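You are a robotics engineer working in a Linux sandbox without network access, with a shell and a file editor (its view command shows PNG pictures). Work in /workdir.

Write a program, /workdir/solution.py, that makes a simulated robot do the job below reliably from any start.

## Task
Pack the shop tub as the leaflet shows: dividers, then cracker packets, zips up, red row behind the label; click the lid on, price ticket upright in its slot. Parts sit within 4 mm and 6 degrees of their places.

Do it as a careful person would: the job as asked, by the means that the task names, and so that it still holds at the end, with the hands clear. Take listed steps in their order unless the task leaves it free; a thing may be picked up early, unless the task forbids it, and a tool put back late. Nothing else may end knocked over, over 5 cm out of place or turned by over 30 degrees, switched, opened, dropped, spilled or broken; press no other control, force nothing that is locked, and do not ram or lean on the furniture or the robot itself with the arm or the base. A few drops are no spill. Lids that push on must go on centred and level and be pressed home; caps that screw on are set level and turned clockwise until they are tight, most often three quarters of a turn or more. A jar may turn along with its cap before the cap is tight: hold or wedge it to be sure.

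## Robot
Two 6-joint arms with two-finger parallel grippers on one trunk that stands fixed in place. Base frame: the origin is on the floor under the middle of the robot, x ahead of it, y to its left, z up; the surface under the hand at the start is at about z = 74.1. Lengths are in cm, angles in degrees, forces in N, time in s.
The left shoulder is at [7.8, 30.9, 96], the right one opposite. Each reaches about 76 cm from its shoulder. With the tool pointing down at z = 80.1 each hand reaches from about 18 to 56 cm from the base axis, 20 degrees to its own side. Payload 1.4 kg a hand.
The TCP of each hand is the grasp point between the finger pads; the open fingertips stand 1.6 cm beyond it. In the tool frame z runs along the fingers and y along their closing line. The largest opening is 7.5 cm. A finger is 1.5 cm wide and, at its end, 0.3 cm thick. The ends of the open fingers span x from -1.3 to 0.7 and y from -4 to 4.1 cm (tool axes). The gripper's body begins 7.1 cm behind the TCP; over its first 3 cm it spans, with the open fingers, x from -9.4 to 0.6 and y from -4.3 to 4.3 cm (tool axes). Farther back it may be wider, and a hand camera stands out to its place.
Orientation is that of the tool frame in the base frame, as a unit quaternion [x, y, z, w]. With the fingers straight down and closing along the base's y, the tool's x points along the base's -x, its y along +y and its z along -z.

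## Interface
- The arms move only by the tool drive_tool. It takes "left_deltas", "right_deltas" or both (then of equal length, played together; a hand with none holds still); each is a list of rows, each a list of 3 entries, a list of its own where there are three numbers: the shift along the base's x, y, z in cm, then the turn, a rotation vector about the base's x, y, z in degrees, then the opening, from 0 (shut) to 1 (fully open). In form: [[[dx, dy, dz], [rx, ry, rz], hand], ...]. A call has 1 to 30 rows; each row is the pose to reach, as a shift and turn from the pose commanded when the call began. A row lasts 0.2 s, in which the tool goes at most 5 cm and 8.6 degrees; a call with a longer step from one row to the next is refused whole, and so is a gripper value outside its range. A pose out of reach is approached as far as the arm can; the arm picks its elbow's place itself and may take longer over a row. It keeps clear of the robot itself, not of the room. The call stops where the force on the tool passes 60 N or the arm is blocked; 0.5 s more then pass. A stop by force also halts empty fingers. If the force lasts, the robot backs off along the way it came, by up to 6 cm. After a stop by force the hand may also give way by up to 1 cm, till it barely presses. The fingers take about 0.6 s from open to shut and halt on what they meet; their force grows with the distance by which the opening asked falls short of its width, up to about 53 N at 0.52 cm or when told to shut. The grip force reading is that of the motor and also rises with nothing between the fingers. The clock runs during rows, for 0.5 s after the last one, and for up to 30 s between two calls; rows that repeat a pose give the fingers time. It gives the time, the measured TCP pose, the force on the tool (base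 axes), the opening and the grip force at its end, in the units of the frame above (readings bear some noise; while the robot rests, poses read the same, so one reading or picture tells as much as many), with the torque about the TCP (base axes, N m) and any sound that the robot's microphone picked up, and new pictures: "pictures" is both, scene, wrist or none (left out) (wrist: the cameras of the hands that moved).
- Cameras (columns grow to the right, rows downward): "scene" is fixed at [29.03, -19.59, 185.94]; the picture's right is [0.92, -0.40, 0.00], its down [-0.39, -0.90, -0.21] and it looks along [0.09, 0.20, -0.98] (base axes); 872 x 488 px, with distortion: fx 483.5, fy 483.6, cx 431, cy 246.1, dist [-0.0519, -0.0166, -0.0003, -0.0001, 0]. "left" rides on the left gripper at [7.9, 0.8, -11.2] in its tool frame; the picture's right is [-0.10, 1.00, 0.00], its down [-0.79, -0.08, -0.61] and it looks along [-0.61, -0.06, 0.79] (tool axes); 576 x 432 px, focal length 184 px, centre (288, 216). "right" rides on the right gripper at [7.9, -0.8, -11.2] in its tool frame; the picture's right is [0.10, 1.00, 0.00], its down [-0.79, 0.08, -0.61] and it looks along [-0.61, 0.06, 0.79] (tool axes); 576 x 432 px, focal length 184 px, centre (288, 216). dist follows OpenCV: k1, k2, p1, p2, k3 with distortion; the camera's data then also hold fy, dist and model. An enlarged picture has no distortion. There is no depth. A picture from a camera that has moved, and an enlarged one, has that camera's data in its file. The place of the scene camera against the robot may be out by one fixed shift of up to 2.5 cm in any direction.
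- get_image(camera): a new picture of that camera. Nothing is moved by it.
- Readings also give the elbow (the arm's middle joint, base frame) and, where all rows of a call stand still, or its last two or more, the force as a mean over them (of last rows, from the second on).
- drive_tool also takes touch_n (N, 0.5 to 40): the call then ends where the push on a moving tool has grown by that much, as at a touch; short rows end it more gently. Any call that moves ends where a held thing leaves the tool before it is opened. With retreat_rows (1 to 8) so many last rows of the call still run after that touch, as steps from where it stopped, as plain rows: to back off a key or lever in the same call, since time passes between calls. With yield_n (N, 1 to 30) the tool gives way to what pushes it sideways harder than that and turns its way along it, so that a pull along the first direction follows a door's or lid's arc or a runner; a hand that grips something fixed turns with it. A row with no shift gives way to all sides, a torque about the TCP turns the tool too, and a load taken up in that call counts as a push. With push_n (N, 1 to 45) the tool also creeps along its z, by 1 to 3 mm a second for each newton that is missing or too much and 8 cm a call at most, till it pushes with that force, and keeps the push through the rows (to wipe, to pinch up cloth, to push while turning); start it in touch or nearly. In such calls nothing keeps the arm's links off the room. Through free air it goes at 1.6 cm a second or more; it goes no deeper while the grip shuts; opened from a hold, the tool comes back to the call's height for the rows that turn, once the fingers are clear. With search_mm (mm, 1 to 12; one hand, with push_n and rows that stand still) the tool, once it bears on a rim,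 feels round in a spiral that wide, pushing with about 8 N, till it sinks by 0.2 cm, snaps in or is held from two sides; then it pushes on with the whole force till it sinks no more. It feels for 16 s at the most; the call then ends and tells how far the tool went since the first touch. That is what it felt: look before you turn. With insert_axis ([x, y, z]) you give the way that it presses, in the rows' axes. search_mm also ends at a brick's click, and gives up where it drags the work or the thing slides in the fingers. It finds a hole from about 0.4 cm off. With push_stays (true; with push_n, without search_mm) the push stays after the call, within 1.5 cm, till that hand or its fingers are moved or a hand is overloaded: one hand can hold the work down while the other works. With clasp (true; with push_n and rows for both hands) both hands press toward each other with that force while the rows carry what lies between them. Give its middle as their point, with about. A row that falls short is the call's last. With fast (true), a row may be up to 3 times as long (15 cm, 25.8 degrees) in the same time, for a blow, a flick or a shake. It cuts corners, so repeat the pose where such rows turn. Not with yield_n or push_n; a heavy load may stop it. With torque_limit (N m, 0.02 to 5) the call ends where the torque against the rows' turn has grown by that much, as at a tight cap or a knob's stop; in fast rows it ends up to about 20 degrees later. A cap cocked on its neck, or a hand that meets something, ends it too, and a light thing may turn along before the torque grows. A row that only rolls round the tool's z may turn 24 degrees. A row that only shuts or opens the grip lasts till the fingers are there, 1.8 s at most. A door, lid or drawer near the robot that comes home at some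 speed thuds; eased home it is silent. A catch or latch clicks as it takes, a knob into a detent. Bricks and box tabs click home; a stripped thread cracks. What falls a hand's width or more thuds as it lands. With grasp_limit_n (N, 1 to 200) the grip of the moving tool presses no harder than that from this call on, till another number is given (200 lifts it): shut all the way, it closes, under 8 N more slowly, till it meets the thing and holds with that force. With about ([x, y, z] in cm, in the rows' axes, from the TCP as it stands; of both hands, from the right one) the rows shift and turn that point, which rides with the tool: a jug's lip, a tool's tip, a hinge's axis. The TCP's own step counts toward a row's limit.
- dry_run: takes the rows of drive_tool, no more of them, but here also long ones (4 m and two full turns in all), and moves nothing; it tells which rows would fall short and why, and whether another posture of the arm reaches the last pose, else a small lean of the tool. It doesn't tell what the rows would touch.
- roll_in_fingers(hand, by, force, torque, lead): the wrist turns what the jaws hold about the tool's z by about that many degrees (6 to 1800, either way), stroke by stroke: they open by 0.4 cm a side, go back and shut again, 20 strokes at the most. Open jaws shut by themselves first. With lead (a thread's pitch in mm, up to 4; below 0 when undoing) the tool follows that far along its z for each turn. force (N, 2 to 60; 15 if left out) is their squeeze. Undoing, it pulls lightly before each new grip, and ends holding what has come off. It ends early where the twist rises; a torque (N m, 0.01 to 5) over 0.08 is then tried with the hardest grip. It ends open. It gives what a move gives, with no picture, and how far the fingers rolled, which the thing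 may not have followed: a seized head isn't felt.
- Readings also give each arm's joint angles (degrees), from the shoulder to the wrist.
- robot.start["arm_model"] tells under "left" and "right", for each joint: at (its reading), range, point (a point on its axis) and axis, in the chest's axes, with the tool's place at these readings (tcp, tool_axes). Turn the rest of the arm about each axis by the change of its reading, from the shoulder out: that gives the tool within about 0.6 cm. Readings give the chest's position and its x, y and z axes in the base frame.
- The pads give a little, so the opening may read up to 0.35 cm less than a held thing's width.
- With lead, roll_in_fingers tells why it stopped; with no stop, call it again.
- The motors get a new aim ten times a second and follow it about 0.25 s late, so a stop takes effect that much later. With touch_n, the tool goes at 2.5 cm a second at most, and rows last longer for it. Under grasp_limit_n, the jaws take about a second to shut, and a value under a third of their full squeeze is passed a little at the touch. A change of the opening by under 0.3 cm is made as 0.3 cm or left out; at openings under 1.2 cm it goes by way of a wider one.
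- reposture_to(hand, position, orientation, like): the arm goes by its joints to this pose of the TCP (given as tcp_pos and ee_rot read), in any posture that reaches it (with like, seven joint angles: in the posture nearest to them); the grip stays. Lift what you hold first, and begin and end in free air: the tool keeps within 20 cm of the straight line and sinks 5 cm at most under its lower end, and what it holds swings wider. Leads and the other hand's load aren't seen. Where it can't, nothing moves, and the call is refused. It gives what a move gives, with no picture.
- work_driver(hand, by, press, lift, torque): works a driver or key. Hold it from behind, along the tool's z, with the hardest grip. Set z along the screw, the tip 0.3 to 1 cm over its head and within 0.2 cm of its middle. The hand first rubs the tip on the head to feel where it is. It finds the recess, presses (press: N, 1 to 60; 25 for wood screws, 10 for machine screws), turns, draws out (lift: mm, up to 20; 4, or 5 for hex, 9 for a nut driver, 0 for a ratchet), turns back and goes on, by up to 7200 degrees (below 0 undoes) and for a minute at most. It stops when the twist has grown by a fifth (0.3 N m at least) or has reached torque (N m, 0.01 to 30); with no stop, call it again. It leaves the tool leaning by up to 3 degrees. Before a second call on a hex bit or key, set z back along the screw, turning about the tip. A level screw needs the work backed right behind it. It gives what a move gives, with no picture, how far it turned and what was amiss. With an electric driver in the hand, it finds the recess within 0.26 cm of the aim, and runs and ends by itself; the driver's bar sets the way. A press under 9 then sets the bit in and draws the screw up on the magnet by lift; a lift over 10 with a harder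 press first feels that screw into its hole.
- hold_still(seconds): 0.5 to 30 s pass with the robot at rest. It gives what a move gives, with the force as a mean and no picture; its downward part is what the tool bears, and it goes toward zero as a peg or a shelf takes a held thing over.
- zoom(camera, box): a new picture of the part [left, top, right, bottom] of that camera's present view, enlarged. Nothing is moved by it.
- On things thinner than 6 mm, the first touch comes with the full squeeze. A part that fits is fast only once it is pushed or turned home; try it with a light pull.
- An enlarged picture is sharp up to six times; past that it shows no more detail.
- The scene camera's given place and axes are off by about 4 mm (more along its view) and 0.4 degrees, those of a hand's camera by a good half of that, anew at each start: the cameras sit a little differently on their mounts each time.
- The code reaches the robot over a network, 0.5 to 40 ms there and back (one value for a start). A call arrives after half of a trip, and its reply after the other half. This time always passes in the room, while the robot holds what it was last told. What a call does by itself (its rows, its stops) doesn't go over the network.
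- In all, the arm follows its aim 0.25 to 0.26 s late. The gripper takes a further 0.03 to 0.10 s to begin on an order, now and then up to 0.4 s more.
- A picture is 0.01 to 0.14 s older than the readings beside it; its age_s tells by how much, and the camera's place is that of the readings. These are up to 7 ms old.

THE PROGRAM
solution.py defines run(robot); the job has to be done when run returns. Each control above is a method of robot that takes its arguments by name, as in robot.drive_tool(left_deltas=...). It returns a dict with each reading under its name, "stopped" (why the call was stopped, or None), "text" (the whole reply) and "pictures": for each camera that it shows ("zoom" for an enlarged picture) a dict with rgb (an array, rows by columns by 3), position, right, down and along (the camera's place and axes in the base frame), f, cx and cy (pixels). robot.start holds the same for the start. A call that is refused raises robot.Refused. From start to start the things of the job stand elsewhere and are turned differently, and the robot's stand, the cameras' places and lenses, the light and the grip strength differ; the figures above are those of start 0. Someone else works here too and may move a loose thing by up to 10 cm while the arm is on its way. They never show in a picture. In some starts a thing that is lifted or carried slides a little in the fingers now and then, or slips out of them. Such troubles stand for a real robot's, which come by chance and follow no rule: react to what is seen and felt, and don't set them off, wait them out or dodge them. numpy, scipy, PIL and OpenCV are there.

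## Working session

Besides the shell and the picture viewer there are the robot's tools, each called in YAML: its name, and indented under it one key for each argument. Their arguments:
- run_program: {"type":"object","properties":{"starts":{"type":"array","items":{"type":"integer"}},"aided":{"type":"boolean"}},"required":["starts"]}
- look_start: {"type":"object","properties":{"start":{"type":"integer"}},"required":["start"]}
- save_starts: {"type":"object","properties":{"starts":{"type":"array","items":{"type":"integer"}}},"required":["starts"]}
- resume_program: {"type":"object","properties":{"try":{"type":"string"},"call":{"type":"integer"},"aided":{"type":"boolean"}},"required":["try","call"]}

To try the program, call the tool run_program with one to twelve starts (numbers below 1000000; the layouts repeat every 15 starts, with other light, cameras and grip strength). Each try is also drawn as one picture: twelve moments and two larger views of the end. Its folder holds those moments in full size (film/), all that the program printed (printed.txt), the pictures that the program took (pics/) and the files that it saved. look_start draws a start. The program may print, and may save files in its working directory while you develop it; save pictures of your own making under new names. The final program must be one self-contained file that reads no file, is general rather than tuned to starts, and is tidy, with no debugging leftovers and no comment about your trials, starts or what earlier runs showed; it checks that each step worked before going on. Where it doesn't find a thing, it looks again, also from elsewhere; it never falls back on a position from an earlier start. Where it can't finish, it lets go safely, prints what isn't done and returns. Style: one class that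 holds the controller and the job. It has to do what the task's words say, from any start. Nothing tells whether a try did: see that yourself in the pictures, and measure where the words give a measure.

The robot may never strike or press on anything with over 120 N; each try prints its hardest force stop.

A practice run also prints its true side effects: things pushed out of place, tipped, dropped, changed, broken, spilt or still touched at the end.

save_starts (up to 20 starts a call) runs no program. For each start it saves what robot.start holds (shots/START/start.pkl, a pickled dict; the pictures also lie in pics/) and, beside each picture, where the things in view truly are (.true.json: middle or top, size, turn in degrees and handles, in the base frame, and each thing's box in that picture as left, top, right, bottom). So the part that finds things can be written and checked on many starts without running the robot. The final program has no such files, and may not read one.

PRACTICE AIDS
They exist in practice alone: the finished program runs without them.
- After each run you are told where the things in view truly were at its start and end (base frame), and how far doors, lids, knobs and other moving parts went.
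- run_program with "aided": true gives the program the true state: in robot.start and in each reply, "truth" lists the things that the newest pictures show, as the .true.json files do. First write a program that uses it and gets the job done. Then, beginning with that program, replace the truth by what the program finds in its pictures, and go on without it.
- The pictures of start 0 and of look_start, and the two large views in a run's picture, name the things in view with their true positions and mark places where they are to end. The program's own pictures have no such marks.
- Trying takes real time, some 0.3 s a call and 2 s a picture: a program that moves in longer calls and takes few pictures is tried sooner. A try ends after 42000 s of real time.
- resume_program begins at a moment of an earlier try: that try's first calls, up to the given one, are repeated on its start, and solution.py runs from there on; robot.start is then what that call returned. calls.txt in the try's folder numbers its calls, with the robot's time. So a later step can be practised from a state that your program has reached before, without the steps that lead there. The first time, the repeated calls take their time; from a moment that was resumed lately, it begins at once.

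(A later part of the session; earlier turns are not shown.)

```bash
cd /workdir; cat src/a_geo.py src/d_core.py
```

```text
"""Packs the shop tub: dividers, cracker packets, lid and price ticket.

Every thing is an edge model that is fitted to the hand cameras' pictures. One Kalman filter holds
the places of the things together with the arms' hidden errors, so each look also calibrates the
arm that took it. Lengths are in cm at the things' nominal size; their common scale is estimated.
"""
from contextlib import suppress
from functools import partial
from itertools import product
from types import SimpleNamespace as Record

import cv2
import numpy as np
from scipy.ndimage import gaussian_filter, gaussian_filter1d, map_coordinates
from scipy.spatial import ConvexHull
from scipy.spatial.distance import cdist
from scipy.spatial.transform import Rotation

U, V, W = np.eye(3)
ZERO = np.zeros(3)
DEG = np.pi / 180
ORIGIN = np.array([45., 0., 74.])
JOINTS, BENT = [0, 1, 3, 4, 5, 6], 55
OPEN, EMPTY, GENTLE = 7.5, .025, 1.5
TIP, TIP_CORNERS = 1.6, np.array([-1.3, .7])
SWING = np.arange(-42, 43, 6)
SIDE_POST, FRONT_POST, FAR_POST = (28, 25, 106, -34, 42), (15, 12, 104, -70, 30), (28, 42, 106, 20, 30)


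# ---------------------------------------------------------------- geometry

def frame(rotation=np.eye(3), position=ZERO):
    pose = np.eye(4)
    pose[:3, :3], pose[:3, 3] = rotation, position
    return pose


def inverse(pose):
    return frame(pose[:3, :3].T, -pose[:3, :3].T @ pose[:3, 3])


def rotation(vector):
    return cv2.Rodrigues(np.asarray(vector, float))[0]


def turn_vector(matrix):
    sine = (matrix - matrix.T)[[2, 0, 1], [1, 2, 0]] / 2
    if np.trace(matrix) < 2.9:
        return cv2.Rodrigues(np.ascontiguousarray(matrix))[0].ravel()
    return sine * (1 + sine @ sine / 6)


def twist(six):
    return frame(rotation(six[3:]), six[:3])


def untwist(pose):
    return np.r_[pose[:3, 3], turn_vector(pose[:3, :3])]


def shift(x=0., y=0., z=0.):
    return frame(position=(x, y, z))


def turn(axis, degrees):
    return frame(rotation(axis * degrees * DEG))


def apply(pose, points):
    return np.asarray(points, float) @ pose[:3, :3].T + pose[:3, 3]


def heading(pose):
    return np.arctan2(pose[1, 0], pose[0, 0]) / DEG


def blend(start, end, part):
    six = untwist(inverse(start) @ end)
    return start @ twist(six * part)


def from_quaternion(q):
    q = np.array(q, float) / np.linalg.norm(q)
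    sine = np.linalg.norm(q[:3])
    return rotation(q[:3] / max(sine, 1e-9) * 2 * np.arctan2(sine, q[3]))


def tool(yaw=0., pitch=0., roll=0.):
    """Fingers down, camera behind; pitch leans them away from the camera, roll to its left."""
    return turn(W, yaw) @ turn(U, roll) @ turn(V, -pitch) @ frame(np.diag([-1., 1., -1.]))


def sigmas(length, angle):
    return np.r_[np.broadcast_to(length, 3), np.broadcast_to(angle, 3) * DEG]


def stage(rise, length, angle, aside=0., lean=0.):
    """A halt on a part's way down to its place, and how near to it the part has to come."""
    return Record(offset=shift(aside, 0, rise) @ turn(V, lean), tolerance=sigmas(length, angle))


def on_table(x=0., y=0.):
    return shift(x, y, ORIGIN[2])


def box_points(box, spacing=2.5):
    """A lattice over a box that is given as three (low, high) pairs."""
    axes = [np.linspace(low, high, 2 + int((high - low) / spacing)) for low, high in box]
    return np.stack(np.meshgrid(*axes), -1).reshape(-1, 3)


def forward(chain, joints, jacobian=False):
    pose, axes, points = np.eye(4), [], []
    for axis, point, angle in zip(chain.axes, chain.points, (joints - chain.zero) * DEG):
        axes.append(pose[:3, :3] @ axis)
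        points.append(pose[:3, :3] @ point + pose[:3, 3])
        about = rotation(axis * angle)
        pose = pose @ frame(about, point - about @ point)
    pose = pose @ chain.tool
    if not jacobian:
        return pose
    return pose, np.vstack([np.cross(axes, pose[:3, 3] - points).T, np.transpose(axes)])


def stretch(joints):
    """How far the wrist is out beyond its usual reach, from 0 to about 1."""
    return max(np.sin(np.cumsum(joints[1:3]) * DEG).mean() - .78, 0) / .16


def solve_joints(chain, target, joints, limits):
    """The joints nearest to the target pose, and the miss in cm."""
    weight = np.array([1, 1, 1, 20, 20, 20.])
    for _ in range(40):
        pose, jacobian = forward(chain, joints, True)
        miss = weight * np.r_[target[:3, 3] - pose[:3, 3], turn_vector(target[:3, :3] @ pose[:3, :3].T)]
        if np.linalg.norm(miss) < .003:
            break
        jacobian = jacobian * weight[:, None]
        step = np.linalg.solve(jacobian.T @ jacobian + .3 * np.eye(6), jacobian.T @ miss) / DEG
        moved = np.clip(joints + step * min(1, 25 / np.abs(step).max()), *limits.T)
        if np.abs(moved - joints).max() < .002:
            break
        joints = moved
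    return joints, np.linalg.norm(miss)



class Packer:
    """The filter, the arms' control and the job."""

    PLAY = np.array([.15, .15, .15, .25, .25, .25])

    def __init__(self, robot):
        self.robot = robot
        self.mean, self.covariance = np.zeros(0), np.zeros((0, 0))
        self.scale = self.unknown([.025])
        self.left, self.right = self.arms = [self.new_arm(name) for name in ('left', 'right')]
        self.read(robot.start)
        self.things, self.heard, self.leeway = [], '', np.inf
        self.prepare_job()

    # ------------------------------------------------------------ filter

    def unknown(self, sigma):
        slots = np.arange(len(sigma)) + len(self.mean)
        self.mean = np.r_[self.mean, np.zeros(len(sigma))]
        self.covariance = np.pad(self.covariance, (0, len(sigma)))
        self.covariance[slots, slots] = np.square(sigma)
        return slots

    def new_arm(self, name):
        start = self.robot.start
        data, camera = start['arm_model'][name], start['pictures'][name]
        chest = frame(np.array(start['chest axes']).T, start['chest position'])
        axes = np.array(data['axis'])[JOINTS] @ chest[:3, :3].T
        chain = Record(axes=axes / np.linalg.norm(axes, axis=1)[:, None], zero=np.array(data['at'])[JOINTS],
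                       points=apply(chest, np.array(data['point'])[JOINTS]),
                       tool=self.squared(chest @ frame(np.array(data['tool_axes']).T, data['tcp'])))
        hand = frame(from_quaternion(start[name + '_ee_rot']), start[name + '_tcp_pos'])
        eye = self.squared(frame(np.array([camera['right'], camera['down'], camera['along']]).T, camera['position']))
        limits = np.array(data['range'])[JOINTS] + (3, -3)
        limits[2, 0] = 30
        arm = Record(name=name, side=1 if name == 'left' else -1, chain=chain, limits=limits, joints=chain.zero,
                     mount=inverse(hand) @ eye, focal=camera['f'], size=np.array(camera['rgb'].shape[1::-1]),
                     offset=self.unknown([1, 1, 1, 3.5, 3.5, 3.5]), play=self.unknown(self.PLAY),
                     base=self.unknown([2.5, 2.5, 1.6] if name == 'left' else [0, 0, 1.6]),
                     sag=self.unknown([1, .6, .5, .5, .4, .4]), seat=self.unknown(sigmas(.2, .25)),
                     grip=1., parent=None)
        arm.slots = np.r_[arm.offset, arm.play, arm.base, arm.sag, arm.seat]
        return arm

    @staticmethod
    def squared(pose):
        left, _, right = np.linalg.svd(pose[:3, :3])
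        return frame(left @ right, pose[:3, 3])

    def new_thing(self, name, shape, hull, repeats=(), enough=.6, **handling):
        """hull is the box to keep clear of; repeats are the steps at which the thing looks the same."""
        thing = Record(name=name, shape=shape, hull=np.reshape(hull, (3, 2)), repeats=repeats, enough=enough,
                       parent=None, base=None, settled=True, fallen=False, stops=0,
                       slots=self.unknown([0.] * 6), **handling)
        self.things.append(thing)
        return thing

    def assume(self, thing, parent, base, sigma):
        """Starts a thing afresh at base in its parent's frame; no parent means on the table."""
        thing.parent, thing.base = parent, base
        self.mean[thing.slots] = self.covariance[thing.slots] = self.covariance[:, thing.slots] = 0
        self.loosen(thing, sigma)

    def assume_standing(self, thing, pose, length=5., angle=20.):
        base = shift(*pose[:2, 3]) @ turn(W, heading(pose))
        self.assume(thing, None, base, sigmas((length, length, .03), (.1, .1, angle)))

    def loosen(self, thing, sigma, about=np.eye(4)):
        """Adds to a thing's uncertainty, along and round the axes of a frame that is given in its own."""
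        lever = np.kron(np.eye(2), about[:3, :3])
        lever[:3, 3:] = np.cross(about[:3, 3], about[:3, :3].T).T
        self.covariance[np.ix_(thing.slots, thing.slots)] += lever * np.square(sigma) @ lever.T

    def pose(self, item, state=None):
        """The pose of a thing or a hand, or with None that of the table."""
        state = self.mean if state is None else state
        if item is None:
            return on_table()
        if not self.is_arm(item):
            return self.pose(item.parent, state) @ item.base @ twist(state[item.slots])
        error = state[item.offset] + state[item.play] + state[item.sag] * stretch(item.joints)
        pose = forward(item.chain, item.joints + error) @ item.rest
        pose[:3, 3] = ORIGIN + (pose[:3, 3] + state[item.base] - ORIGIN) / (1 + state[self.scale[0]])
        return pose

    def is_arm(self, item):
        return item is self.left or item is self.right

    def eye(self, arm, state=None):
        state = self.mean if state is None else state
        mount = arm.mount @ twist(state[arm.seat])
        mount[:3, 3] /= 1 + state[self.scale[0]]
        return self.pose(arm, state) @ mount

    def seen_from(self, arm, thing, state=None):
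        """A thing's pose in a camera's frame, and how its twist follows the filter's state."""
        state = self.mean if state is None else state
        slots, item = [*self.scale, *arm.slots], thing
        while item is not None:
            slots, item = slots + list(item.slots), item.parent
        pose = inverse(self.eye(arm, state)) @ self.pose(thing, state)
        slope = np.zeros((6, len(state)))
        for slot in set(slots):
            nudged = state.copy()
            nudged[slot] += 1e-4
            slope[:, slot] = untwist(inverse(self.eye(arm, nudged) @ pose) @ self.pose(thing, nudged)) * 1e4
        return pose, slope

    def update(self, arm, thing, found):
        damp = np.linalg.inv(np.eye(6) + found.information * sigmas(.02, .06) ** 2)
        information, pull, state = damp @ found.information, damp @ found.pull, self.mean
        for _ in range(3):
            pose, slope = self.seen_from(arm, thing, state)
            cross = self.covariance @ slope.T
            gain = cross @ np.linalg.inv(np.eye(6) + information @ slope @ cross)
            away = untwist(inverse(found.pose) @ pose) + slope @ (self.mean - state)
            state = self.mean + gain @ (pull - information @ away)
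        self.mean = state
        self.covariance -= gain @ information @ cross.T
        self.covariance = (self.covariance + self.covariance.T) / 2

    def read(self, reply):
        """Takes in the readings; joints that have moved forget their play."""
        for arm in self.arms:
            joints = np.array(reply[arm.name + '_joint angles'])[JOINTS]
            travel = np.abs(joints - arm.joints)
            keep = np.exp(-travel / 3 - np.linalg.norm(travel) / 30)
            self.mean[arm.play] *= keep
            self.covariance[arm.play] *= keep[:, None]
            self.covariance[:, arm.play] *= keep
            self.covariance[arm.play, arm.play] += (1 - keep ** 2) * self.PLAY ** 2
            self.covariance[arm.offset, arm.offset] += .03 ** 2 * np.linalg.norm(travel) / 30
            arm.joints, arm.width = joints, reply[arm.name + '_grip_width']
            arm.force = np.array(reply[arm.name + '_wrist_force'])
            arm.reading = frame(from_quaternion(reply[arm.name + '_ee_rot']), reply[arm.name + '_tcp_pos'])
            arm.rest = inverse(forward(arm.chain, joints)) @ arm.reading

    # ------------------------------------------------------------ looking

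    def photograph(self, arm, points=None, margin=1.5):
        """A picture enlarged to show the points, or else the whole view."""
        half, middle = arm.size / 2, arm.size / 2
        if points is not None:
            points = apply(inverse(self.eye(arm)), points)
            spots = np.clip(project(Record(focal=arm.focal, centre=half), points), 0, arm.size)
            reach = np.ptp(spots, axis=0) / 2 + margin * arm.focal / max(np.median(points[:, 2]), 5)
            half = np.ceil(np.clip((reach / half).max(), 1 / 6, 1) * half / (4, 3) - 1e-6) * (4, 3)
            middle = np.clip((spots.min(0) + spots.max(0)) // 2, half, arm.size - half)
        reply = self.robot.zoom(camera=arm.name, box=[int(k) for k in (*(middle - half), *(middle + half))])
        picture = reply['pictures']['zoom']
        return Record(arm=arm, rgb=np.asarray(picture['rgb'], np.float32), focal=picture['f'], covers=[],
                      centre=np.array([picture['cx'], picture['cy']]) - .5)

    def whole(self, thing):
        """A thing's model together with the parts that are settled in it."""
        parts = [part for part in self.things if part.parent is thing and part.settled]
        return joined(thing.shape, *(placed(part.shape, part.base) for part in parts)) if parts else thing.shape

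    def extent(self, *things):
        return np.vstack([apply(self.pose(thing), self.whole(thing).edges[:, POINT]) for thing in things])

    def cover(self, view, thing):
        back = inverse(self.eye(view.arm))
        others = [(other, other.shape) for other in self.things if other.base is not None and other is not thing
                  and not (other.parent is thing and other.settled)]
        others += [(arm, hand_model(arm.width)) for arm in self.arms]
        view.covers = [(back @ self.pose(item), shape.blocks) for item, shape in others]

    def measure(self, view, thing, starts=(None,), reach=None):
        expected, slope = self.seen_from(view.arm, thing)
        spread, shape = slope @ self.covariance @ slope.T, self.whole(thing)
        self.cover(view, thing)
        return max((fit(view, shape, expected, spread, start, reach) for start in starts),
                   key=lambda found: found.agreed * found.score * (1 - .15 * (found.surprise > 50)))

    def lies_flat(self, part, pose):
        return abs(pose[2, 1]) > .993 and self.height(pose @ shift(*part.hull.mean(1))) < part.hull[1, 1] + .5

    def jolt(self, thing):
        """Allows for a slip of a thing in the fingers, or for a nudge where it stands."""
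        if self.is_arm(thing.parent):
            self.loosen(thing, sigmas((.5, .05, .5), (6, 25, 1) if thing.fallen else (1, 6, 1)), thing.grasp)
        elif thing.parent is None and not thing.fallen:
            self.loosen(thing, sigmas((.4, .4, 0), (0, 0, 2.5)))
        elif self.lies_flat(thing, self.pose(thing)):
< truncated lines 333-354 >
...agreed > 1.12 * found.agreed + 2 and moved.score > found.score or found.surprise > 50:
                found = moved
            else:
                self.covariance = before.copy()
        if found.score < thing.enough or found.surprise > 50 or found.agreed < 6:
            self.covariance = before
            return False
        self.update(view.arm, thing, found)
        return True

    def guesses(self, view, thing, middle, extent, yaws):
        """Likely poses, in the camera's frame, of a thing within extent of middle, and their error in px."""
        eye = self.eye(view.arm)
        grid = np.mgrid[-extent[0]:extent[0] + .1:.8, -extent[1]:extent[1] + .1:.8, 0:1].reshape(3, -1).T
        centre = inverse(eye) @ on_table(*middle)
        slack = int(np.clip(.6 * view.focal / np.linalg.norm(centre[:3, 3]), 2, 9))
        poses = [centre @ turn(W, yaw) for yaw in yaws]
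        return search(view, self.whole(thing), poses, grid @ eye[:3, :3], slack, 10), 2.2 * slack

    def candidate(self, view, thing, middle, extent, yaws):
        """The best fit of a thing that stands within extent of middle, and its pose; changes nothing."""
        eye, (starts, reach) = self.eye(view.arm), self.guesses(view, thing, middle, extent, yaws)
        before, fits = (self.mean.copy(), self.covariance.copy(), thing.parent, thing.base), []
        for _ in range(4):
            for start in starts:
                self.assume_standing(thing, eye @ start, 8., 25.)
                fits.append(self.measure(view, thing, reach=reach))
            best = np.argmax([found.agreed * found.score * (found.surprise < 40) for found in fits])
            if best < len(fits) - len(starts):
                break
            starts = [fits[best].pose @ shift(way * u, way * v) for u, v in thing.repeats for way in (-1, 1)]
        self.mean, self.covariance, thing.parent, thing.base = before
        return fits[best], eye @ fits[best].pose

    def make_out(self, views, part, middle, extent):
        """The fit of a part that lies anyhow within extent of middle, from pairs of views."""
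        if not views:
            return Record(pose=np.eye(4), merit=0)
        grid = np.mgrid[0:2 * extent + 6:.5, 0:2 * extent + 6:.5, 0:19:.5]
        space = Record(low=np.r_[middle[:2] - extent - 3, ORIGIN[2] + .1], step=.5, size=grid.shape[1:])
        grid, points = grid.reshape(3, -1).T + space.low, np.zeros((0, 3))
        space.taken = self.room(grid, part, self.tub, self.tray, self.rack, exact=True) < .3
        if part.wrinkled:
            points = thinned(np.vstack([wrinkles(*pair) for pair in zip(views[::2], views[1::2])]))
            points = points[(self.room(points, part, exact=True) > .4) & (points[:, 2] > ORIGIN[2] + .8)
                            & (np.abs(points - middle)[:, :2].max(1) < extent + 2)]
            counts = np.bincount(cells_of(space, points), minlength=len(grid)).reshape(space.size)
            space.skin = np.minimum(gaussian_filter(counts * 1., .9) * 2, 1).ravel()
        else:
            space.skin = np.mean([tinted(view, int(part.shape.edges[0, TINT]), grid) for view in views], 0) ** 2 * .7
        for view in views[::2]:
            view.open = ~np.any([hidden(apply(inverse(view.eye @ cover), grid), inverse(cover)[:3, 3], blocks)
                                 for cover, blocks in view.covers], axis=0)
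        starts = sift(views[::2], space, part.shape.edges, part.source, 14)
        if part is self.ticket:  # its lit top is easily taken for the end of its white face
            starts += [start @ shift(z=TICKET.band - TICKET.height) for start in starts if start[2, 2] > .6]
        fits = [fit_all(views, points, part.shape, start) for start in starts]
        core = (box_points(part.hull) + part.hull.mean(1)) / 2
        for found in fits:
            body, upward = apply(found.pose, box_points(part.hull, 1.)), found.pose[2, :3]
            free = space.taken[cells_of(space, apply(found.pose, core))].mean() < .5
            lying = body[:, 2].min() < ORIGIN[2] + 1.2 and np.abs(upward).max() > .92
            supported = lying or self.room(body, part, exact=True).min() < 1.2
            found.merit = (found.merit + .06 * upward[2]) * free * (1 if supported else .5)
        return max(fits, key=lambda found: found.merit)

    def find(self, arm, thing, middle, extent, yaws):
        """Searches the camera's view for a standing thing, then an enlargement of the likeliest place."""
        corners = np.array([(x, y, z) for x in (-1, 1) for y in (-1, 1) for z in (0, 1)])
        view = self.photograph(arm, apply(on_table(*middle), corners * (*extent, 9)), 5.)
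        _, pose = self.candidate(view, thing, middle, extent, yaws)
        view = self.photograph(arm, apply(pose, self.whole(thing).edges[:, POINT]), 4.)
        found, pose = self.candidate(view, thing, pose[:2, 3], (4.8, 4.8), heading(pose) + np.arange(-16, 17, 4))
        if found.score < thing.enough or found.agreed < 20 or found.surprise > 40:
            return False
        expected, slope = self.seen_from(arm, thing)
        away = untwist(inverse(expected) @ found.pose)[:2]
        if away @ np.linalg.solve(slope[:2] @ self.covariance @ slope[:2].T, away) > 12:
            self.assume_standing(thing, pose, 8., 25.)
        self.update(arm, thing, found)
        return True

    # ------------------------------------------------------------ moving

    def joints_for(self, arm, target, near=None):
        """The joint readings that truly bring the hand to target, or None if it is out of reach."""
        if apply(target, -17 * W)[1] > self.leeway:
            return None
        error = self.mean[arm.offset] + self.mean[arm.play]
        position = ORIGIN + (target[:3, 3] - ORIGIN) * (1 + self.mean[self.scale[0]]) - self.mean[arm.base]
        if near is None:
            bearing = self.bearing(arm, position)
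            spin = np.clip((heading(target @ turn(V, 180)) - bearing + 180) % 360 - 180, -110, 110)
            near = np.array([-arm.side * bearing, 45, 75, 45, 90, arm.side * spin])
        joints, miss = solve_joints(arm.chain, frame(target[:3, :3], position) @ inverse(arm.rest), near + error,
                                    arm.limits + error[:, None])
        return joints - error - self.mean[arm.sag] * stretch(joints - error) if miss < .03 else None

    def reaches(self, arm, *targets):
        return all(self.joints_for(arm, target) is not None for target in targets)

    def row(self, arm, pose):
        spin = turn_vector(pose[:3, :3] @ arm.reading[:3, :3].T) / DEG
        return [(pose[:3, 3] - arm.reading[:3, 3]).tolist(), spin.tolist(), arm.grip]

    def meets_body(self, arm, target):
        """Asks the robot whether its own body keeps a hand from target, with a little to spare."""
        nearer = shift(-1.5) @ target
        path = np.linspace(arm.joints, self.joints_for(arm, nearer if self.reaches(arm, nearer) else target), 12)
        rows = [self.row(arm, forward(arm.chain, joints) @ arm.rest) for joints in path]
        answer = self.robot.dry_run(**{arm.name + '_deltas': rows})['text']
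        return 'body' in answer and 'no clear posture' in answer

    def drive(self, arm, path, grip=None, **options):
        """Plays joint readings as rows; returns why the call was stopped, if it was."""
        arm.grip = arm.grip if grip is None else float(np.clip(grip, 0, 1))
        poses = [forward(arm.chain, joints) @ arm.rest for joints in path]
        for first in range(0, len(poses), 18):
            rows, last = [], arm.reading
            for pose in poses[first:first + 18]:
                step = untwist(inverse(last) @ pose)
                count = int(np.ceil(max(np.linalg.norm(step[:3]) / 4.8, np.linalg.norm(step[3:]) / DEG / 8.2, .5)))
                rows += [self.row(arm, blend(last, pose, (k + 1) / count)) for k in range(count)]
                last = pose
            reply = self.robot.drive_tool(**{arm.name + '_deltas': rows[:30]}, pictures='none', **options)
            self.read(reply)
            self.heard += reply.get('heard') or ''
            if 'left the tool' in (reply['stopped'] or ''):
                raise Slipped('a thing slipped out of the %s hand' % arm.name)
            if reply['stopped']:
                return reply['stopped']
        return None

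    def glide(self, arm, *targets, pace=2.5, wait=0, **options):
        """Moves the hand along straight lines after wait rows; pace is in cm a row."""
        path, last = [arm.joints] * (wait + 1), self.pose(arm)
        for target in targets:
            step = untwist(inverse(last) @ target)
            count = int(np.ceil(max(np.linalg.norm(step[:3]), np.linalg.norm(step[3:]) / DEG / 2.4, .01) / pace))
            for k in range(count):
                joints = self.joints_for(arm, blend(last, target, (k + 1) / count), path[-1])
                if joints is not None:
                    path.append(joints)
                elif k + 1 == count:
                    raise Setback('a place is out of the %s arm\'s reach' % arm.name)
            last = target
        return self.drive(arm, path[1:], **options)

    def carried(self, arm):
        return next((thing for thing in self.things if thing.parent is arm), None)

    def probes(self, arm, opening):
        """Points on the outside of a hand, its camera and its load, in the tool's frame."""
        points = [hand_points(opening)]
        load = self.carried(arm)
        if load is not None:
            points.append(apply(self.in_hand(load), box_points(load.hull)))
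        return np.vstack(points)

    def in_hand(self, thing):
        return thing.base @ twist(self.mean[thing.slots])

    def room(self, points, *ignore, exact=False):
        """How far each of the points stays from the things on the table: from their hulls, unless exact."""
        least = np.full(len(points), np.inf)
        for thing in self.things:
            if not self.is_arm(thing.parent) and not any(thing is other for other in ignore):
                local = apply(inverse(self.pose(thing)), points)
                for box in thing.shape.solids if exact else [thing.hull]:
                    least = np.minimum(least, np.maximum(box[:, 0] - local, local - box[:, 1]).max(1))
        return least

    def headroom(self, points, *ignore):
        return np.minimum(self.room(points, *ignore), points[:, 2] - ORIGIN[2]).min()

    def pose_at(self, arm, joints):
        now, arm.joints = arm.joints, joints
        pose, arm.joints = self.pose(arm), now
        return pose

    def raised(self, arm, pose, rise):
        """Joints for a pose lifted by rise, with the fingers leant outward as far as the reach asks."""
        across = np.cross(W, self.outward(arm, pose))
        for lean in range(0, 41, 5):
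            joints = self.joints_for(arm, frame(rotation(-across * lean * DEG) @ pose[:3, :3], pose[:3, 3] + rise * W))
            if joints is not None:
                return joints
        return None

    def travel(self, arm, target, opening=None):
        """Moves the hand through free air by its joints, in as low an arch as clears everything."""
        goal, start = self.joints_for(arm, target), self.pose(arm)
        if goal is None:
            raise Setback('a place is out of the %s arm\'s reach' % arm.name)
        probes, best = self.probes(arm, max(arm.width, opening or 0)), None
        ends = min(self.headroom(apply(pose, probes)) for pose in (start, target))
        for rise in (0, 2, 4, 7, 10):
            stops = [self.raised(arm, pose, rise) for pose in (start, target)] if rise else []
            path = [arm.joints]
            for stop in [joints for joints in stops if joints is not None] + [goal]:
                count = 1 + int(np.abs(stop - path[-1]).max() / 4)
                path += list(np.linspace(path[-1], stop, count + 1)[1:])
            middle = path[len(path) // 4:-(len(path) // 4) or None]
            room = min(self.headroom(apply(self.pose_at(arm, joints), probes)) - needed
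                       for part, needed in ((path, min(ends - .2, 1.5)), (middle, min(ends + .5, 1.5)))
                       for joints in part)
            if best is None or room > best[0] + .05:
                best = room, path
            if room >= 0:
                break
        path = best[1]
        path = path[1:-1] + [(path[-2] + 3 * goal) / 4, goal]
        if self.drive(arm, path, None if opening is None else opening / OPEN):
            raise Setback('the %s arm was stopped on its way' % arm.name)

    def above(self, arm, pose, rise):
        """The pose lifted by rise, or by as much of it as the arm reaches."""
        for part in (1, .8, .6, .4, .2):
            joints = self.raised(arm, pose, rise * part)
            if joints is not None:
                return self.pose_at(arm, joints)
        return pose

    def lift(self, arm, straight, rise):
        """Takes the hand up by rise, of which the first part is straight up."""
        pose = self.pose(arm)
        steps = [shift(z=height) @ pose for height in range(1, straight + 1)]
        highest = [step for step in steps if self.reaches(arm, step)][-1:]
        self.glide(arm, *highest, self.above(arm, pose, rise), pace=1.6)

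    def press(self, arm, force, rows=8):
        self.drive(arm, [arm.joints] * rows, push_n=force, insert_axis=[0, 0, -1])

    def relax(self, arm, most=7):
        """Eases off a press, by which the soft joints have been bent, to so many N at most."""
        for _ in range(4):
            if arm.force[2] > most:
                self.glide(arm, shift(z=(arm.force[2] - most + 4) / 25) @ self.pose(arm), pace=.6)

    def set_grip(self, arm, opening, **options):
        """Opens or shuts the fingers to so many cm."""
        self.drive(arm, [arm.joints] * 2, opening / OPEN, **options)

    def vantage(self, arm, point, yaw, pitch, roll, distance, ahead=10.):
        """The hand's pose that shows a point so many degrees ahead of the fingers' direction."""
        pose = tool(yaw, pitch, roll)
        ray = pose[:3, :3] @ (-np.sin(ahead * DEG), 0, np.cos(ahead * DEG))
        return shift(*(point - distance * ray - pose[:3, :3] @ arm.mount[:3, 3])) @ pose

    def lookout(self, arm, poses):
        """Takes a camera to the first of the poses that is high enough, if possible with the elbow well bent."""
        poses = [pose for pose in poses if self.height(pose) > 16 and self.reaches(arm, pose)]
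        if poses:
            pose = max(poses, key=lambda pose: min(self.joints_for(arm, pose)[2], BENT))
            self.travel(arm, pose, None if self.carried(arm) else OPEN)
        return bool(poses)

    def bearing(self, arm, point):
        way = point - arm.chain.points[0]
        return np.arctan2(way[1], way[0]) / DEG

    def outward(self, arm, pose):
        return turn(W, self.bearing(arm, pose[:3, 3]))[:3, 0]

    def height(self, pose):
        return pose[2, 3] - ORIGIN[2]
```

```bash
cd /workdir; sed -n 1,480p src/e_job.py
```

```text
    # ------------------------------------------------------------ survey

    def prepare_job(self):
        def upright(length, width, height):
            return -length, length, -width, width, 0, height

        def plate(name, make, length, height):
            return self.new_thing(name, make(), upright(length, PLATE.half, height), enough=.5, arm=self.left,
                                  shapes=(make(), make(False)), wrinkled=False, post=SIDE_POST,
                                  bite=-.3, opening=2.1, widths=(EMPTY, .3), release=1.2, squeeze=200, rolls=9)

        def packet(shape):
            return self.new_thing('packet', shape, upright(PACKET.width, PACKET.half, PACKET.height), enough=.5,
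                                  arm=self.right, shapes=(shape, shape), wrinkled=True, post=FRONT_POST,
                                  bite=1., opening=2.4, widths=(-1, .21), release=1., squeeze=12, rolls=6)

        self.tub = self.new_thing('tub', tub_model(), upright(TUB.length, TUB.width, TUB.height), enough=.55)
        self.rack = self.new_thing('rack', rack_model(), (-RACK.length, RACK.length, -8.4, 5.9, 0, RACK.height),
                                   [(0, RACK.pitch), (1.5, 0)], enough=.45)
        self.tray = self.new_thing('tray', tray_model(), upright(10.45, 8.85, TRAY.height),
                                   [(0, TRAY.row), (TRAY.pitch, 0)], enough=.42)
        self.lid = self.new_thing('lid', lid_model(), upright(LID.length, LID.width, LID.top), arm=self.left,
                                  shapes=[lid_model()] * 2, wrinkled=False, post=SIDE_POST,
                                  bite=.1, opening=3., widths=(1., 2.1), release=2.6, squeeze=200, rolls=21)
        self.ticket = plate('ticket', ticket_model, TICKET.width, TICKET.height)
        self.shorts = [plate('short divider', short_model, PLATE.short, PLATE.height) for _ in range(2)]
        self.longs = [plate('long divider', long_model, PLATE.long, PLATE.height) for _ in range(3)]
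        self.packets = [packet(packet_model()) for _ in range(12)]
        for slot, part in enumerate([self.ticket, *self.shorts, *self.longs], -3):
            part.home = self.rack, shift(0, slot * RACK.pitch, RACK.foot)
            self.assume(part, *part.home, sigmas(.05, .3))
        for k, part in enumerate(self.packets):
            part.home = self.tray, shift((k % 3 - 1) * TRAY.pitch, (k // 3 - 1.5) * TRAY.row, TRAY.foot)
            part.settled = False
            self.assume(part, *part.home, sigmas(.1, 1.))
        for thing in (self.tub, self.rack, self.tray, self.lid):
            self.assume_standing(thing, shift(-100, 0))
            thing.origin = None
        self.site = None

    def other(self, arm):
        return self.left if arm is self.right else self.right

    def parts_of(self, stand):
        return [part for part in self.things if part.parent is stand]

    def near(self, thing, pose, length, angle):
        return (np.abs(untwist(inverse(pose) @ self.pose(thing))) < sigmas(length, angle)).all()

    def park(self, arm, post=SIDE_POST):
        """Takes a hand out of the other's way, to where its camera overlooks the packing place."""
        x, y, z, yaw, pitch = post
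        pose = shift(x, y * arm.side, z) @ tool(yaw * arm.side, pitch)
        if np.linalg.norm(self.pose(arm)[:3, 3] - pose[:3, 3]) > 3:
            self.travel(arm, pose, None if self.carried(arm) else 1.2)

    def discover(self, arm, thing, middle, extent, yaws=np.arange(-145, -34, 6.)):
        """Finds a thing somewhere round middle, from one lookout after another."""
        for aside, yaw, pitch, distance in ((0, 0, 20, 42), (8, 20, 25, 38), (-8, -20, 25, 38), (0, 0, 40, 42)):
            point = np.array([middle[0] - 3, middle[1] + aside, ORIGIN[2]])
            poses = (self.vantage(arm, point, self.bearing(arm, point) / 2 + yaw, pitch + more, 0, distance + more / 2)
                     for more in range(0, 31, 5))
            if self.lookout(arm, poses) and self.find(arm, thing, middle, extent, yaws):
                return
        raise Setback('the %s was not found' % thing.name)

    def overlook(self, arm, pose, yaw, pitch, roll, distance):
        """Takes a camera over a place, from the side that yaw gives, leaning as the reach asks."""
        point = apply(pose, (0, -1, 3))
        bearing = self.bearing(arm, point)
        poses = (self.vantage(arm, point, bearing + yaw, pitch + more * np.cos(yaw * DEG),
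                              roll - more * np.sin(yaw * DEG), distance + more / 4) for more in range(0, 31, 5))
        return self.lookout(arm, poses)

    def calibrate(self, arm, thing):
        """Looks at a thing from several sides, which brings out the arm's hidden errors."""
        for side in ((0, 25, 0, 30), (60, 10, -15, 27), (0, 15, 15, 28), (-65, 10, 20, 28), (-20, 35, -15, 36)):
            if self.overlook(arm, self.pose(thing), *side):
                self.locate(arm, thing)

    def sample_tints(self, view):
        """How much redder and bluer each packet's filled shoulder is than its empty top, times a weight, and that."""
        u, w = np.mgrid[-1.6:1.65:.1, 5.5:8.15:.1].reshape(2, -1)
        picture, samples = np.log(cv2.GaussianBlur(view.rgb, (0, 0), 1.2) + 5), np.zeros((12, 3))
        tints = picture[..., ::2] - picture[..., 1:2]
        for sample, packet in zip(samples, self.packets):
            pose = inverse(self.eye(view.arm)) @ self.pose(packet)
            eye = inverse(pose)[:3, 3] - (0, 0, 6.5)
            points = apply(pose, np.c_[u, np.sign(eye[1]) * np.minimum((8.3 - w) / 2.4, .9), w])
            spots = project(view, points)
            clear = ((spots > 2) & (spots < np.array(picture.shape[1::-1]) - 3)).all(1)
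            self.cover(view, packet)
            for cover, blocks in view.covers:
                clear &= ~hidden(apply(inverse(cover), points), inverse(cover)[:3, 3], blocks + (-.2, .2))
            shoulder, top = (tints[tuple(spots[clear & zone].round().astype(int).T[::-1])]
                             for zone in (w < 6.95, w > 7.45))
            if min(len(shoulder), len(top)) > 30:
                facing = max(abs(eye[1]) / np.linalg.norm(eye) - .15, 0)
                sample[:] = np.r_[shoulder.mean(0) - top.mean(0), 1] * facing * len(shoulder) / len(u)
        return samples

    def sort_packets(self):
        """Tells the packets' colours, three of each, from as many looks as it takes to set them clearly apart."""
        arm, tray, looks, clarity = self.right, self.tray, [], 0
        for yaw, pitch, distance in ((0, 25, 34), (-20, 15, 32), (20, 35, 36), (25, 15, 30), (-25, 30, 34)):
            facing = heading(self.pose(tray)) + 90 - self.bearing(arm, self.pose(tray)[:3, 3])
            if clarity < 1 and self.overlook(arm, self.pose(tray), facing + yaw, pitch, 0, distance):
                self.locate(arm, tray)
                shoulders = [apply(self.pose(packet), (0, 0, 7)) for packet in self.packets]
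                looks.append(self.sample_tints(self.photograph(arm, shoulders, 3.)))
            if len(looks) < 3:
                continue
            red, blue, weight = np.sum(looks, axis=0).T
            depth, hue = (np.hypot(red, blue) + 1e-9) / (weight + 1e-6), np.arctan2(-blue, red) / DEG
            white, rest = np.split(np.argsort(depth), [3])
            rest = rest[np.argsort(hue[rest])]
            for k, colour in zip([*rest, *white], np.repeat(COLOURS, 3)):
                self.packets[k].name = colour + ' packet'
            clarity = min(*np.diff(hue[rest])[2::3] / (7, 30), np.log(depth[rest].min() / depth[white].max()) / .4,
                          weight.min() / .05)
        if clarity < .3:
            raise Setback('the packets\' colours could not be told')

    def survey(self):
        for arm in self.arms:
            self.park(arm)
        self.discover(self.right, self.tray, (50, -27), (14, 22))
        self.calibrate(self.right, self.tray)
        self.sort_packets()
        self.park(self.right)
        self.discover(self.left, self.rack, (50, 32), (16, 24))
        self.calibrate(self.left, self.rack)
        self.discover(self.left, self.lid, (70, 35), (17, 21))
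        self.discover(self.left, self.tub, (55, 0), (12, 20))
        self.seek(self.right, self.tub)
        # A wall may stand just left of the things, so the wrists are not to swing out much beyond them.
        self.leeway = max(self.pose(self.rack)[1, 3], self.pose(self.lid)[1, 3], 30) + 10

    def seek(self, arm, thing):
        """Searches for a thing round its last known place, first without moving."""
        pose = self.pose(thing)
        around = pose[:2, 3], (12, 12), heading(pose) + SWING
        if not self.find(arm, thing, *around):
            self.park(self.other(arm))
            self.discover(arm, thing, *around)

    def locate(self, arm, thing, *beside):
        """Looks at a standing thing again, and at those beside; searches for it if it is no longer where it was."""
        view = self.photograph(arm, self.extent(thing, *beside))
        if not self.track(view, thing):
            return self.seek(arm, thing)
        for other in beside:
            self.track(view, other)

    # ------------------------------------------------------------ shifting things on the table

    def approach(self, arm, stand, choose, rise, opening):
        """Hovers over the grasp that choose() gives in the frame of stand, until a look confirms it."""
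        for _ in range(5):
            grasp = choose()
            if grasp is None:
                raise OutOfReach('the %s is out of reach' % stand.name)
            before = self.pose(stand) @ grasp
            self.travel(arm, self.above(arm, before, rise), opening)
            hover = self.pose(arm)
            self.locate(arm, stand)
            moved = untwist(inverse(before) @ self.pose(stand) @ grasp) / sigmas(1, 6)
            stayed = np.linalg.norm(self.pose(arm)[:3, 3] - hover[:3, 3]) < 1.5
            if np.linalg.norm(moved) < 1 and stayed and self.reaches(arm, self.pose(stand) @ grasp):
                return grasp
        raise Setback('the %s does not stay in its place' % stand.name)

    def descend(self, arm, target, touch=12):
        """Comes down on a pose from straight above; returns by how much it was stopped short."""
        over = shift(z=2.5) @ target
        self.glide(arm, over if self.reaches(arm, over) else self.above(arm, target, 2.5))
        for _ in range(3):
            self.glide(arm, target, touch_n=touch)
            short = self.pose(arm)[2, 3] - target[2, 3]
            if short > -.15 and (short < .3 or arm.force[2] > 4):
                break
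        return short

    def berth(self, stand, *poses):
        """How far a stand would stay from the other things on its way through the poses."""
        points = box_points(stand.hull)
        way = [blend(a, b, part) for a, b in zip(poses, poses[1:]) for part in np.linspace(.15, 1, 7)] or poses
        return self.room(np.vstack([apply(pose, points) for pose in way]), stand, *self.parts_of(stand)).min()

    def detours(self, stand, goal):
        """Poses by way of which a stand may slide to goal, those that keep clear of the other things first."""
        start = self.pose(stand)
        ahead, aside = (goal - start)[:2, 3]
        poses = [blend(start, goal, .5), shift(y=aside) @ start, shift(ahead) @ start]
        poses += [shift(x, y) @ blend(start, goal, part) for part in (0, .5) for x in (-3, -7) for y in (0, -3, 3)]
        return sorted(poses, key=lambda pose: -min(self.berth(stand, start, pose, goal), 1.5))

    def first_grip(self, arm, stand, grasps, opening, *poses):
        """The first grasp that the arm reaches with the stand at each pose, clear of the other things."""
        probes, own = self.probes(arm, opening), self.parts_of(stand) if stand is self.tub else []
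        for grasp in grasps:
            if (all(self.reaches(arm, pose @ grasp, shift(z=1.5) @ pose @ grasp) for pose in poses)
                    and self.headroom(apply(poses[0] @ grasp, probes), stand, *own) > .15):
                return grasp
        return None

    def slide(self, arm, stand, goal, grasps, opening):
        """Takes a stand by a wall and slides it to goal, round whatever is in the way."""
        self.park(self.other(arm))
        grasp = self.approach(arm, stand, lambda: self.first_grip(arm, stand, grasps, opening, self.pose(stand), goal),
                              max(12 - grasps[0][2, 3], 5), opening)
        start = self.pose(stand)
        stand.origin = start if stand.origin is None else stand.origin
        if all(self.descend(arm, start @ grasp @ shift(y=aside)) > .5 for aside in (0, .3, -.3, .6, -.6)):
            self.lift(arm, 3, 7)
            return
        detour = next((pose for pose in self.detours(stand, goal) if self.reaches(arm, pose @ grasp)), start)
        self.set_grip(arm, 0, grasp_limit_n=30)
        with suppress(Setback):
            self.glide(arm, *(shift(z=.3) @ pose @ grasp for pose in (start, detour, goal)), goal @ grasp, pace=1.)
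        self.set_grip(arm, opening)
        self.assume_standing(stand, self.pose(arm) @ inverse(grasp), 1., 6.)
        self.lift(arm, 3, 9)
        self.locate(arm, stand)

    def slide_tub(self, goal):
        """Slides the tub by an end wall or by its lid's ridge, with the hand that stands more upright there."""
        tub, options = self.tub, []
        aside, depth = (-.5, -.3) if any(part.wrinkled for part in self.parts_of(tub)) else (0, .7)
        for arm in self.arms:
            grasps = [shift(-arm.side * (TUB.length - .1), v, TUB.height - depth) @ tool(90, pitch)
                      for pitch in range(15, 51, 5) for v in (aside, aside - TUB.row)]
            if self.lid.parent is tub:
                grasps = [shift(z=LID.seat + LID.top) @ tool(flip, pitch) for pitch in (15, 30) for flip in (0, 180)]
            grasp = self.first_grip(arm, tub, grasps, 2.6, shift(1.) @ self.pose(tub), goal)
            if grasp is not None and not self.carried(arm):
                options.append((grasp[2, 2], arm, grasps))
        if not options:
            raise OutOfReach('the tub is out of reach')
        _, arm, grasps = min(options, key=lambda option: option[0])
        self.slide(arm, tub, goal, grasps, 2.6)
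        self.locate(self.other(arm), tub)

    def fetch_tub(self):
        """Brings the tub to a place where both hands reach all of it."""
        if self.site is None:
            self.site = max((on_table(x, y) @ turn(W, -90) for x in (37, 35.5, 34) for y in (-1, 1, -3)),
                            key=lambda pose: min(self.berth(self.tub, pose), 3.5))
        for _ in range(4):
            if self.near(self.tub, self.site, 1.5, 7):
                return
            with suppress(OutOfReach):
                self.slide_tub(self.site)
        raise Setback('the tub could not be brought to the packing place')

    def bring_tub(self, arm, hover, grasp):
        """Slides the tub toward a hand until that can hold a part at hover with ease; tells whether there is room."""
        for back, aside in sorted(product((0, 1.5, 3), range(0, 13, 2)), key=np.linalg.norm):
            site = shift(-back, aside * arm.side) @ NEAR_SITE
            if (self.facing(arm, shift(*3.2 * self.outward(arm, site)) @ site @ hover, grasp) is not None
                    and self.berth(self.tub, site) > 1):
                self.site = site
                self.fetch_tub()
                return True
        return False

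    def slide_tray(self, goal):
        """Slides the tray by the front wall of an empty pocket."""
        pockets = [packet.home[1] for packet in self.packets if packet.parent is not self.tray]
        grasps = [pocket @ shift(u, -1.38, TRAY.height - TRAY.foot - .2) @ tool(flip, pitch)
                  for pocket in pockets for flip, u in ((180, 1.5), (0, -1.5), (0, 0)) for pitch in (15, 25)]
        self.slide(self.right, self.tray, goal, grasps, 1.8)

    def bring_tray(self, packet):
        """Slides the tray as little as it takes to have all its packets within reach, or at least this one."""
        tray, start = self.tray, self.pose(self.tray)
        moves = sorted(product(range(-14, 1, 2), range(-10, 5, 2), (0, -12, 12)),
                       key=lambda move: np.linalg.norm(np.multiply(move, (1, 1.5, .4))))
        goals = [shift(x, y) @ start @ turn(W, angle) for x, y, angle in moves[1:]]
        for wanted, spare in ((self.parts_of(tray), 2.), ([packet], 1.)):
            for goal in goals:
                if (self.berth(tray, goal) > 1.5 and self.berth(tray, start, self.detours(tray, goal)[0], goal) > 1
                        and all(self.least_roll(part, shift(spare) @ goal @ part.base) <= part.rolls
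                                for part in wanted[::-1])):
                    return self.slide_tray(goal)
        raise Setback('the %s cannot be brought within reach' % packet.name)

    def slide_rack(self, goal):
        """Slides the rack by a pair of bars from which the divider is gone."""
        grasps = [shift(0, v, RACK.height - .55) @ tool(flip, pitch, out * roll) @ shift(z=-1.4)
                  for roll, v, pitch in product((0, 5, 10, 15), (2 * RACK.pitch, 0), (15, 25))
                  for flip, out in ((0, 1), (180, -1))]
        self.slide(self.left, self.rack, goal, grasps, 2.1)

    def drag(self, arm, spot, way):
        """Presses the fingertip down from a spot and draws it along; returns the shift that it made."""
        self.glide(arm, spot @ shift(z=-1.5), spot, pace=.8, grasp_limit_n=200)
        self.press(arm, 3)
        start = self.pose(arm)
        self.glide(arm, shift(*way) @ start, pace=.6, wait=1, push_n=3, insert_axis=[0, 0, -1])
        end = self.pose(arm)
        self.glide(arm, end @ shift(z=-1), pace=.6)
        walled_in = self.room(end[None, :3, 3])[0] < -1
        self.lift(arm, *(10, 11) if walled_in else (2, 7))
        return shift(*(end - start)[:2, 3])

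    def drag_lid(self, way, spots, opening, tilts):
        """Draws the lid over the table, with the lower fingertip pressed down from one of the spots."""
        arm, lid = self.left, self.lid
        grasps = [shift(*spot) @ tool(flip, pitch, out * tilt) @ shift(0, -out * opening / 2, -TIP) for tilt in tilts
                  for spot in spots for pitch in (15, 25, 5, 35) for flip, out in ((0, 1), (180, -1))]

        def choose():
            return self.first_grip(arm, lid, grasps, opening, self.pose(lid), shift(*way) @ self.pose(lid))

        grasp = self.approach(arm, lid, choose, 4., opening)
        self.assume_standing(lid, self.drag(arm, self.pose(lid) @ grasp, way) @ self.pose(lid), 1.2, 7.)
        self.locate(arm, lid)

    def bring_lid(self):
        """Draws the lid in until its ridge can be taken, and the rack too where that is in the way."""
        lid, arm = self.lid, self.left
        behind_ridge = 10, [(0, 1.5, LID.top + .5)], 0., range(10, 46, 5)
        in_slot = 6, [(u, .35, LID.top + .5) for u in (0, -2, 2)], 1.55, (54, 58, 62)
        hooks = behind_ridge, in_slot, (6, [(0, -4.5, LID.height + .7)], 0., (45, 50, 55, 60))
        for _ in range(10):
            pose = self.pose(lid)
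            inward = -self.outward(arm, pose)
            ways = np.arange(0, 26.)
            rolls = [self.least_roll(lid, shift(*way * inward) @ pose) for way in ways]
            free = next((way - 1 for way in ways[1:] if self.berth(lid, shift(*way * inward) @ pose) < 1.2), ways[-1])
            enough, easy = (next((way for way, roll in zip(ways, rolls) if roll <= most), ways[-1])
                            for most in (lid.rolls - 3, 6))
            if rolls[0] <= 9 or (rolls[0] <= lid.rolls and free < 3):
                return
            if free < enough:
                self.slide_rack(shift(*min(easy - free + 1, 12) * inward) @ self.pose(self.rack))
                continue
            for most, *hook in hooks:
                with suppress(OutOfReach):
                    self.drag_lid(min(easy, free, most) * inward, *hook)
                    break
        raise Setback('the lid could not be drawn within reach')

    # ------------------------------------------------------------ taking and setting parts

    def grasps(self, part, pose):
        """The reachable grasps on the top of a part at this pose, those with the least roll first."""
        arm, top = part.arm, shift(z=part.hull[2, 1] + part.bite)
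        for roll in range(0, part.rolls + 1, 3):
            for flip in (0, 180)[::arm.side]:
                outward = np.sign((pose @ tool(flip))[:3, 1] @ self.outward(arm, pose))
                for pitch in (15, 20, 25, 10):
                    grasp = top @ tool(flip, pitch, outward * roll)
                    if (self.reaches(arm, pose @ grasp, shift(z=2) @ pose @ grasp)
                            and self.raised(arm, pose @ grasp, 7) is not None):
                        yield roll, grasp, top @ tool(flip, pitch)

    def least_roll(self, part, pose):
        return next(self.grasps(part, pose), (90,))[0]

    def facing(self, arm, pose, grasp):
        """The way round, of the two that look alike, in which an arm can hold a part at a pose."""
        return next((half for half in (np.eye(4), turn(W, 180)) if self.reaches(arm, pose @ half @ grasp)), None)

    def seize(self, arm, part, grasp, squeeze, widths):
        """Shuts the fingers on a part; opens them again unless they halt within the widths."""
        opening = arm.width
        try:
            self.set_grip(arm, 0, grasp_limit_n=squeeze)
        except Slipped:  # drawn out of the other hand
            self.set_grip(arm, 0)
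        if not widths[0] < arm.width < widths[1]:
            self.set_grip(arm, opening)
            return False
        part.grasp, part.settled = grasp, False
        self.assume(part, arm, inverse(grasp), np.zeros(6))
        self.loosen(part, sigmas((.3, .05, .25), (4, 4, 1) if part.fallen else (.7, 1.2, .7)), grasp)
        return True

    def take(self, part, hover):
        """Takes a standing part by its top, in a way that lets the arm bring it to hover in the tub's frame."""
        arm, stand = part.arm, part.parent or part

        def choose():
            for _, grasp, held in self.grasps(part, self.pose(part)):
                if self.facing(arm, shift(.7) @ self.pose(self.tub) @ hover, held) is not None:
                    part.grasp = held
                    return inverse(self.pose(stand)) @ self.pose(part) @ grasp
            return None

        farthest = shift(z=part.hull[2, 1] + part.bite) @ tool(0, 25)
        if self.facing(arm, shift(1.) @ self.pose(self.tub) @ hover, farthest) is None:
            self.bring_tub(arm, hover, farthest)
        self.park(self.other(arm), part.post)
        for _ in range(2):
            grasp = self.approach(arm, stand, choose, 5., 1.5 if stand is self.tub else part.opening)
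            part.source = self.pose(part)
            taken = (self.descend(arm, self.pose(stand) @ grasp) < .45
                     and self.seize(arm, part, part.grasp, part.squeeze, part.widths))
            self.lift(arm, *(10, 11) if stand is self.tub else (3, 7))
            if taken:
                return
        raise (Setback if stand is part else Slipped)('the %s could not be taken' % part.name)

    def miss(self, part, goal):
        """How far a part is from goal in the tub's frame: at its foot, or at its middle once it is let go."""
        middle = shift(z=part.hull[2, 1] / 2 * (not self.is_arm(part.parent)))
        return np.abs(untwist(inverse(self.pose(self.tub) @ goal @ middle) @ self.pose(part) @ middle))

    def inspect(self, arm, part):
        """Looks at the tub and at a part that the arm is setting into it; counts the cameras that see each."""
        seen = Record(tub=0, part=0)
        for eye in (self.other(arm), arm):
            view = self.photograph(eye, self.extent(self.tub, part), 1.)
            seen.tub += self.track(view, self.tub)
            if not part.wrinkled or self.height(self.pose(part)) > TUB.height - 1:
                seen.part += self.track(view, part)
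        return seen

    def sight(self, arm, part):
        """Finds a held part over the tub. A zip is too thin to be felt, so a packet has to be seen."""
        for needed in (1, 2, 2):
            seen = self.inspect(arm, part)
            if seen.part >= needed:
                return seen
            self.loosen(part, sigmas(.6, 4), part.grasp)
        if part.wrinkled:
            self.assume(part, None, inverse(on_table()) @ part.source, np.zeros(6))
            raise Slipped('the %s has not come with the hand' % part.name)
        return seen

    def bring(self, part, goal, **options):
        return self.glide(part.parent, self.pose(self.tub) @ goal @ inverse(self.in_hand(part)), **options)

    def carry(self, part, hover):
        """Carries a held part to hover in the tub's frame; returns the way round that it faces."""
        arm, tub = part.parent, self.tub
        for _ in range(5):
            self.park(self.other(arm), part.post)
            before, grasp = self.pose(tub), inverse(self.in_hand(part))
            half = self.facing(arm, before @ hover, grasp)
            if half is not None:
                self.travel(arm, before @ hover @ half @ grasp)
                self.locate(self.other(arm), tub, part)
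                if np.linalg.norm((self.pose(tub) - before)[:2, 3]) < 1.5:
                    return half
                self.fetch_tub()
            elif not self.bring_tub(arm, hover, grasp):
                self.set_down(arm)
                break
        raise Setback('the %s could not be brought over the tub' % part.name)

    def lower(self, part, place, stages, slack):
        """Lowers a held part, setting it right at each stage; tells whether it got to its place."""
        handedness = turn(W, 180 * (part.grasp[0, 0] < 0))
        for halt in stages:
            goal = place @ handedness @ halt.offset @ handedness
            for _ in range(4):
                self.bring(part, goal, touch_n=8)
                seen = (self.sight if halt is stages[0] else self.inspect)(part.parent, part)
                miss = self.miss(part, goal)
                if miss[2] > .7 or not seen.tub:
                    return False
                if (miss < halt.tolerance).all():
                    break
        self.bring(part, place, touch_n=8, pace=.4)
        return (self.miss(part, place) < slack).all()

    def let_go(self, part, place):
        arm = part.parent
        self.relax(arm)
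        self.set_grip(arm, part.release)
        self.assume(part, self.tub, place, sigmas((.15, .1, .3), (1.5, 2, 1)))
        self.lift(arm, 5, 8)
        self.inspect(arm, part)

    def insert(self, part, place, stages, slack, fasten=lambda arm: True):
        """Sets a part into its place in the tub's frame; where it is stopped, it tries a little aside."""
```

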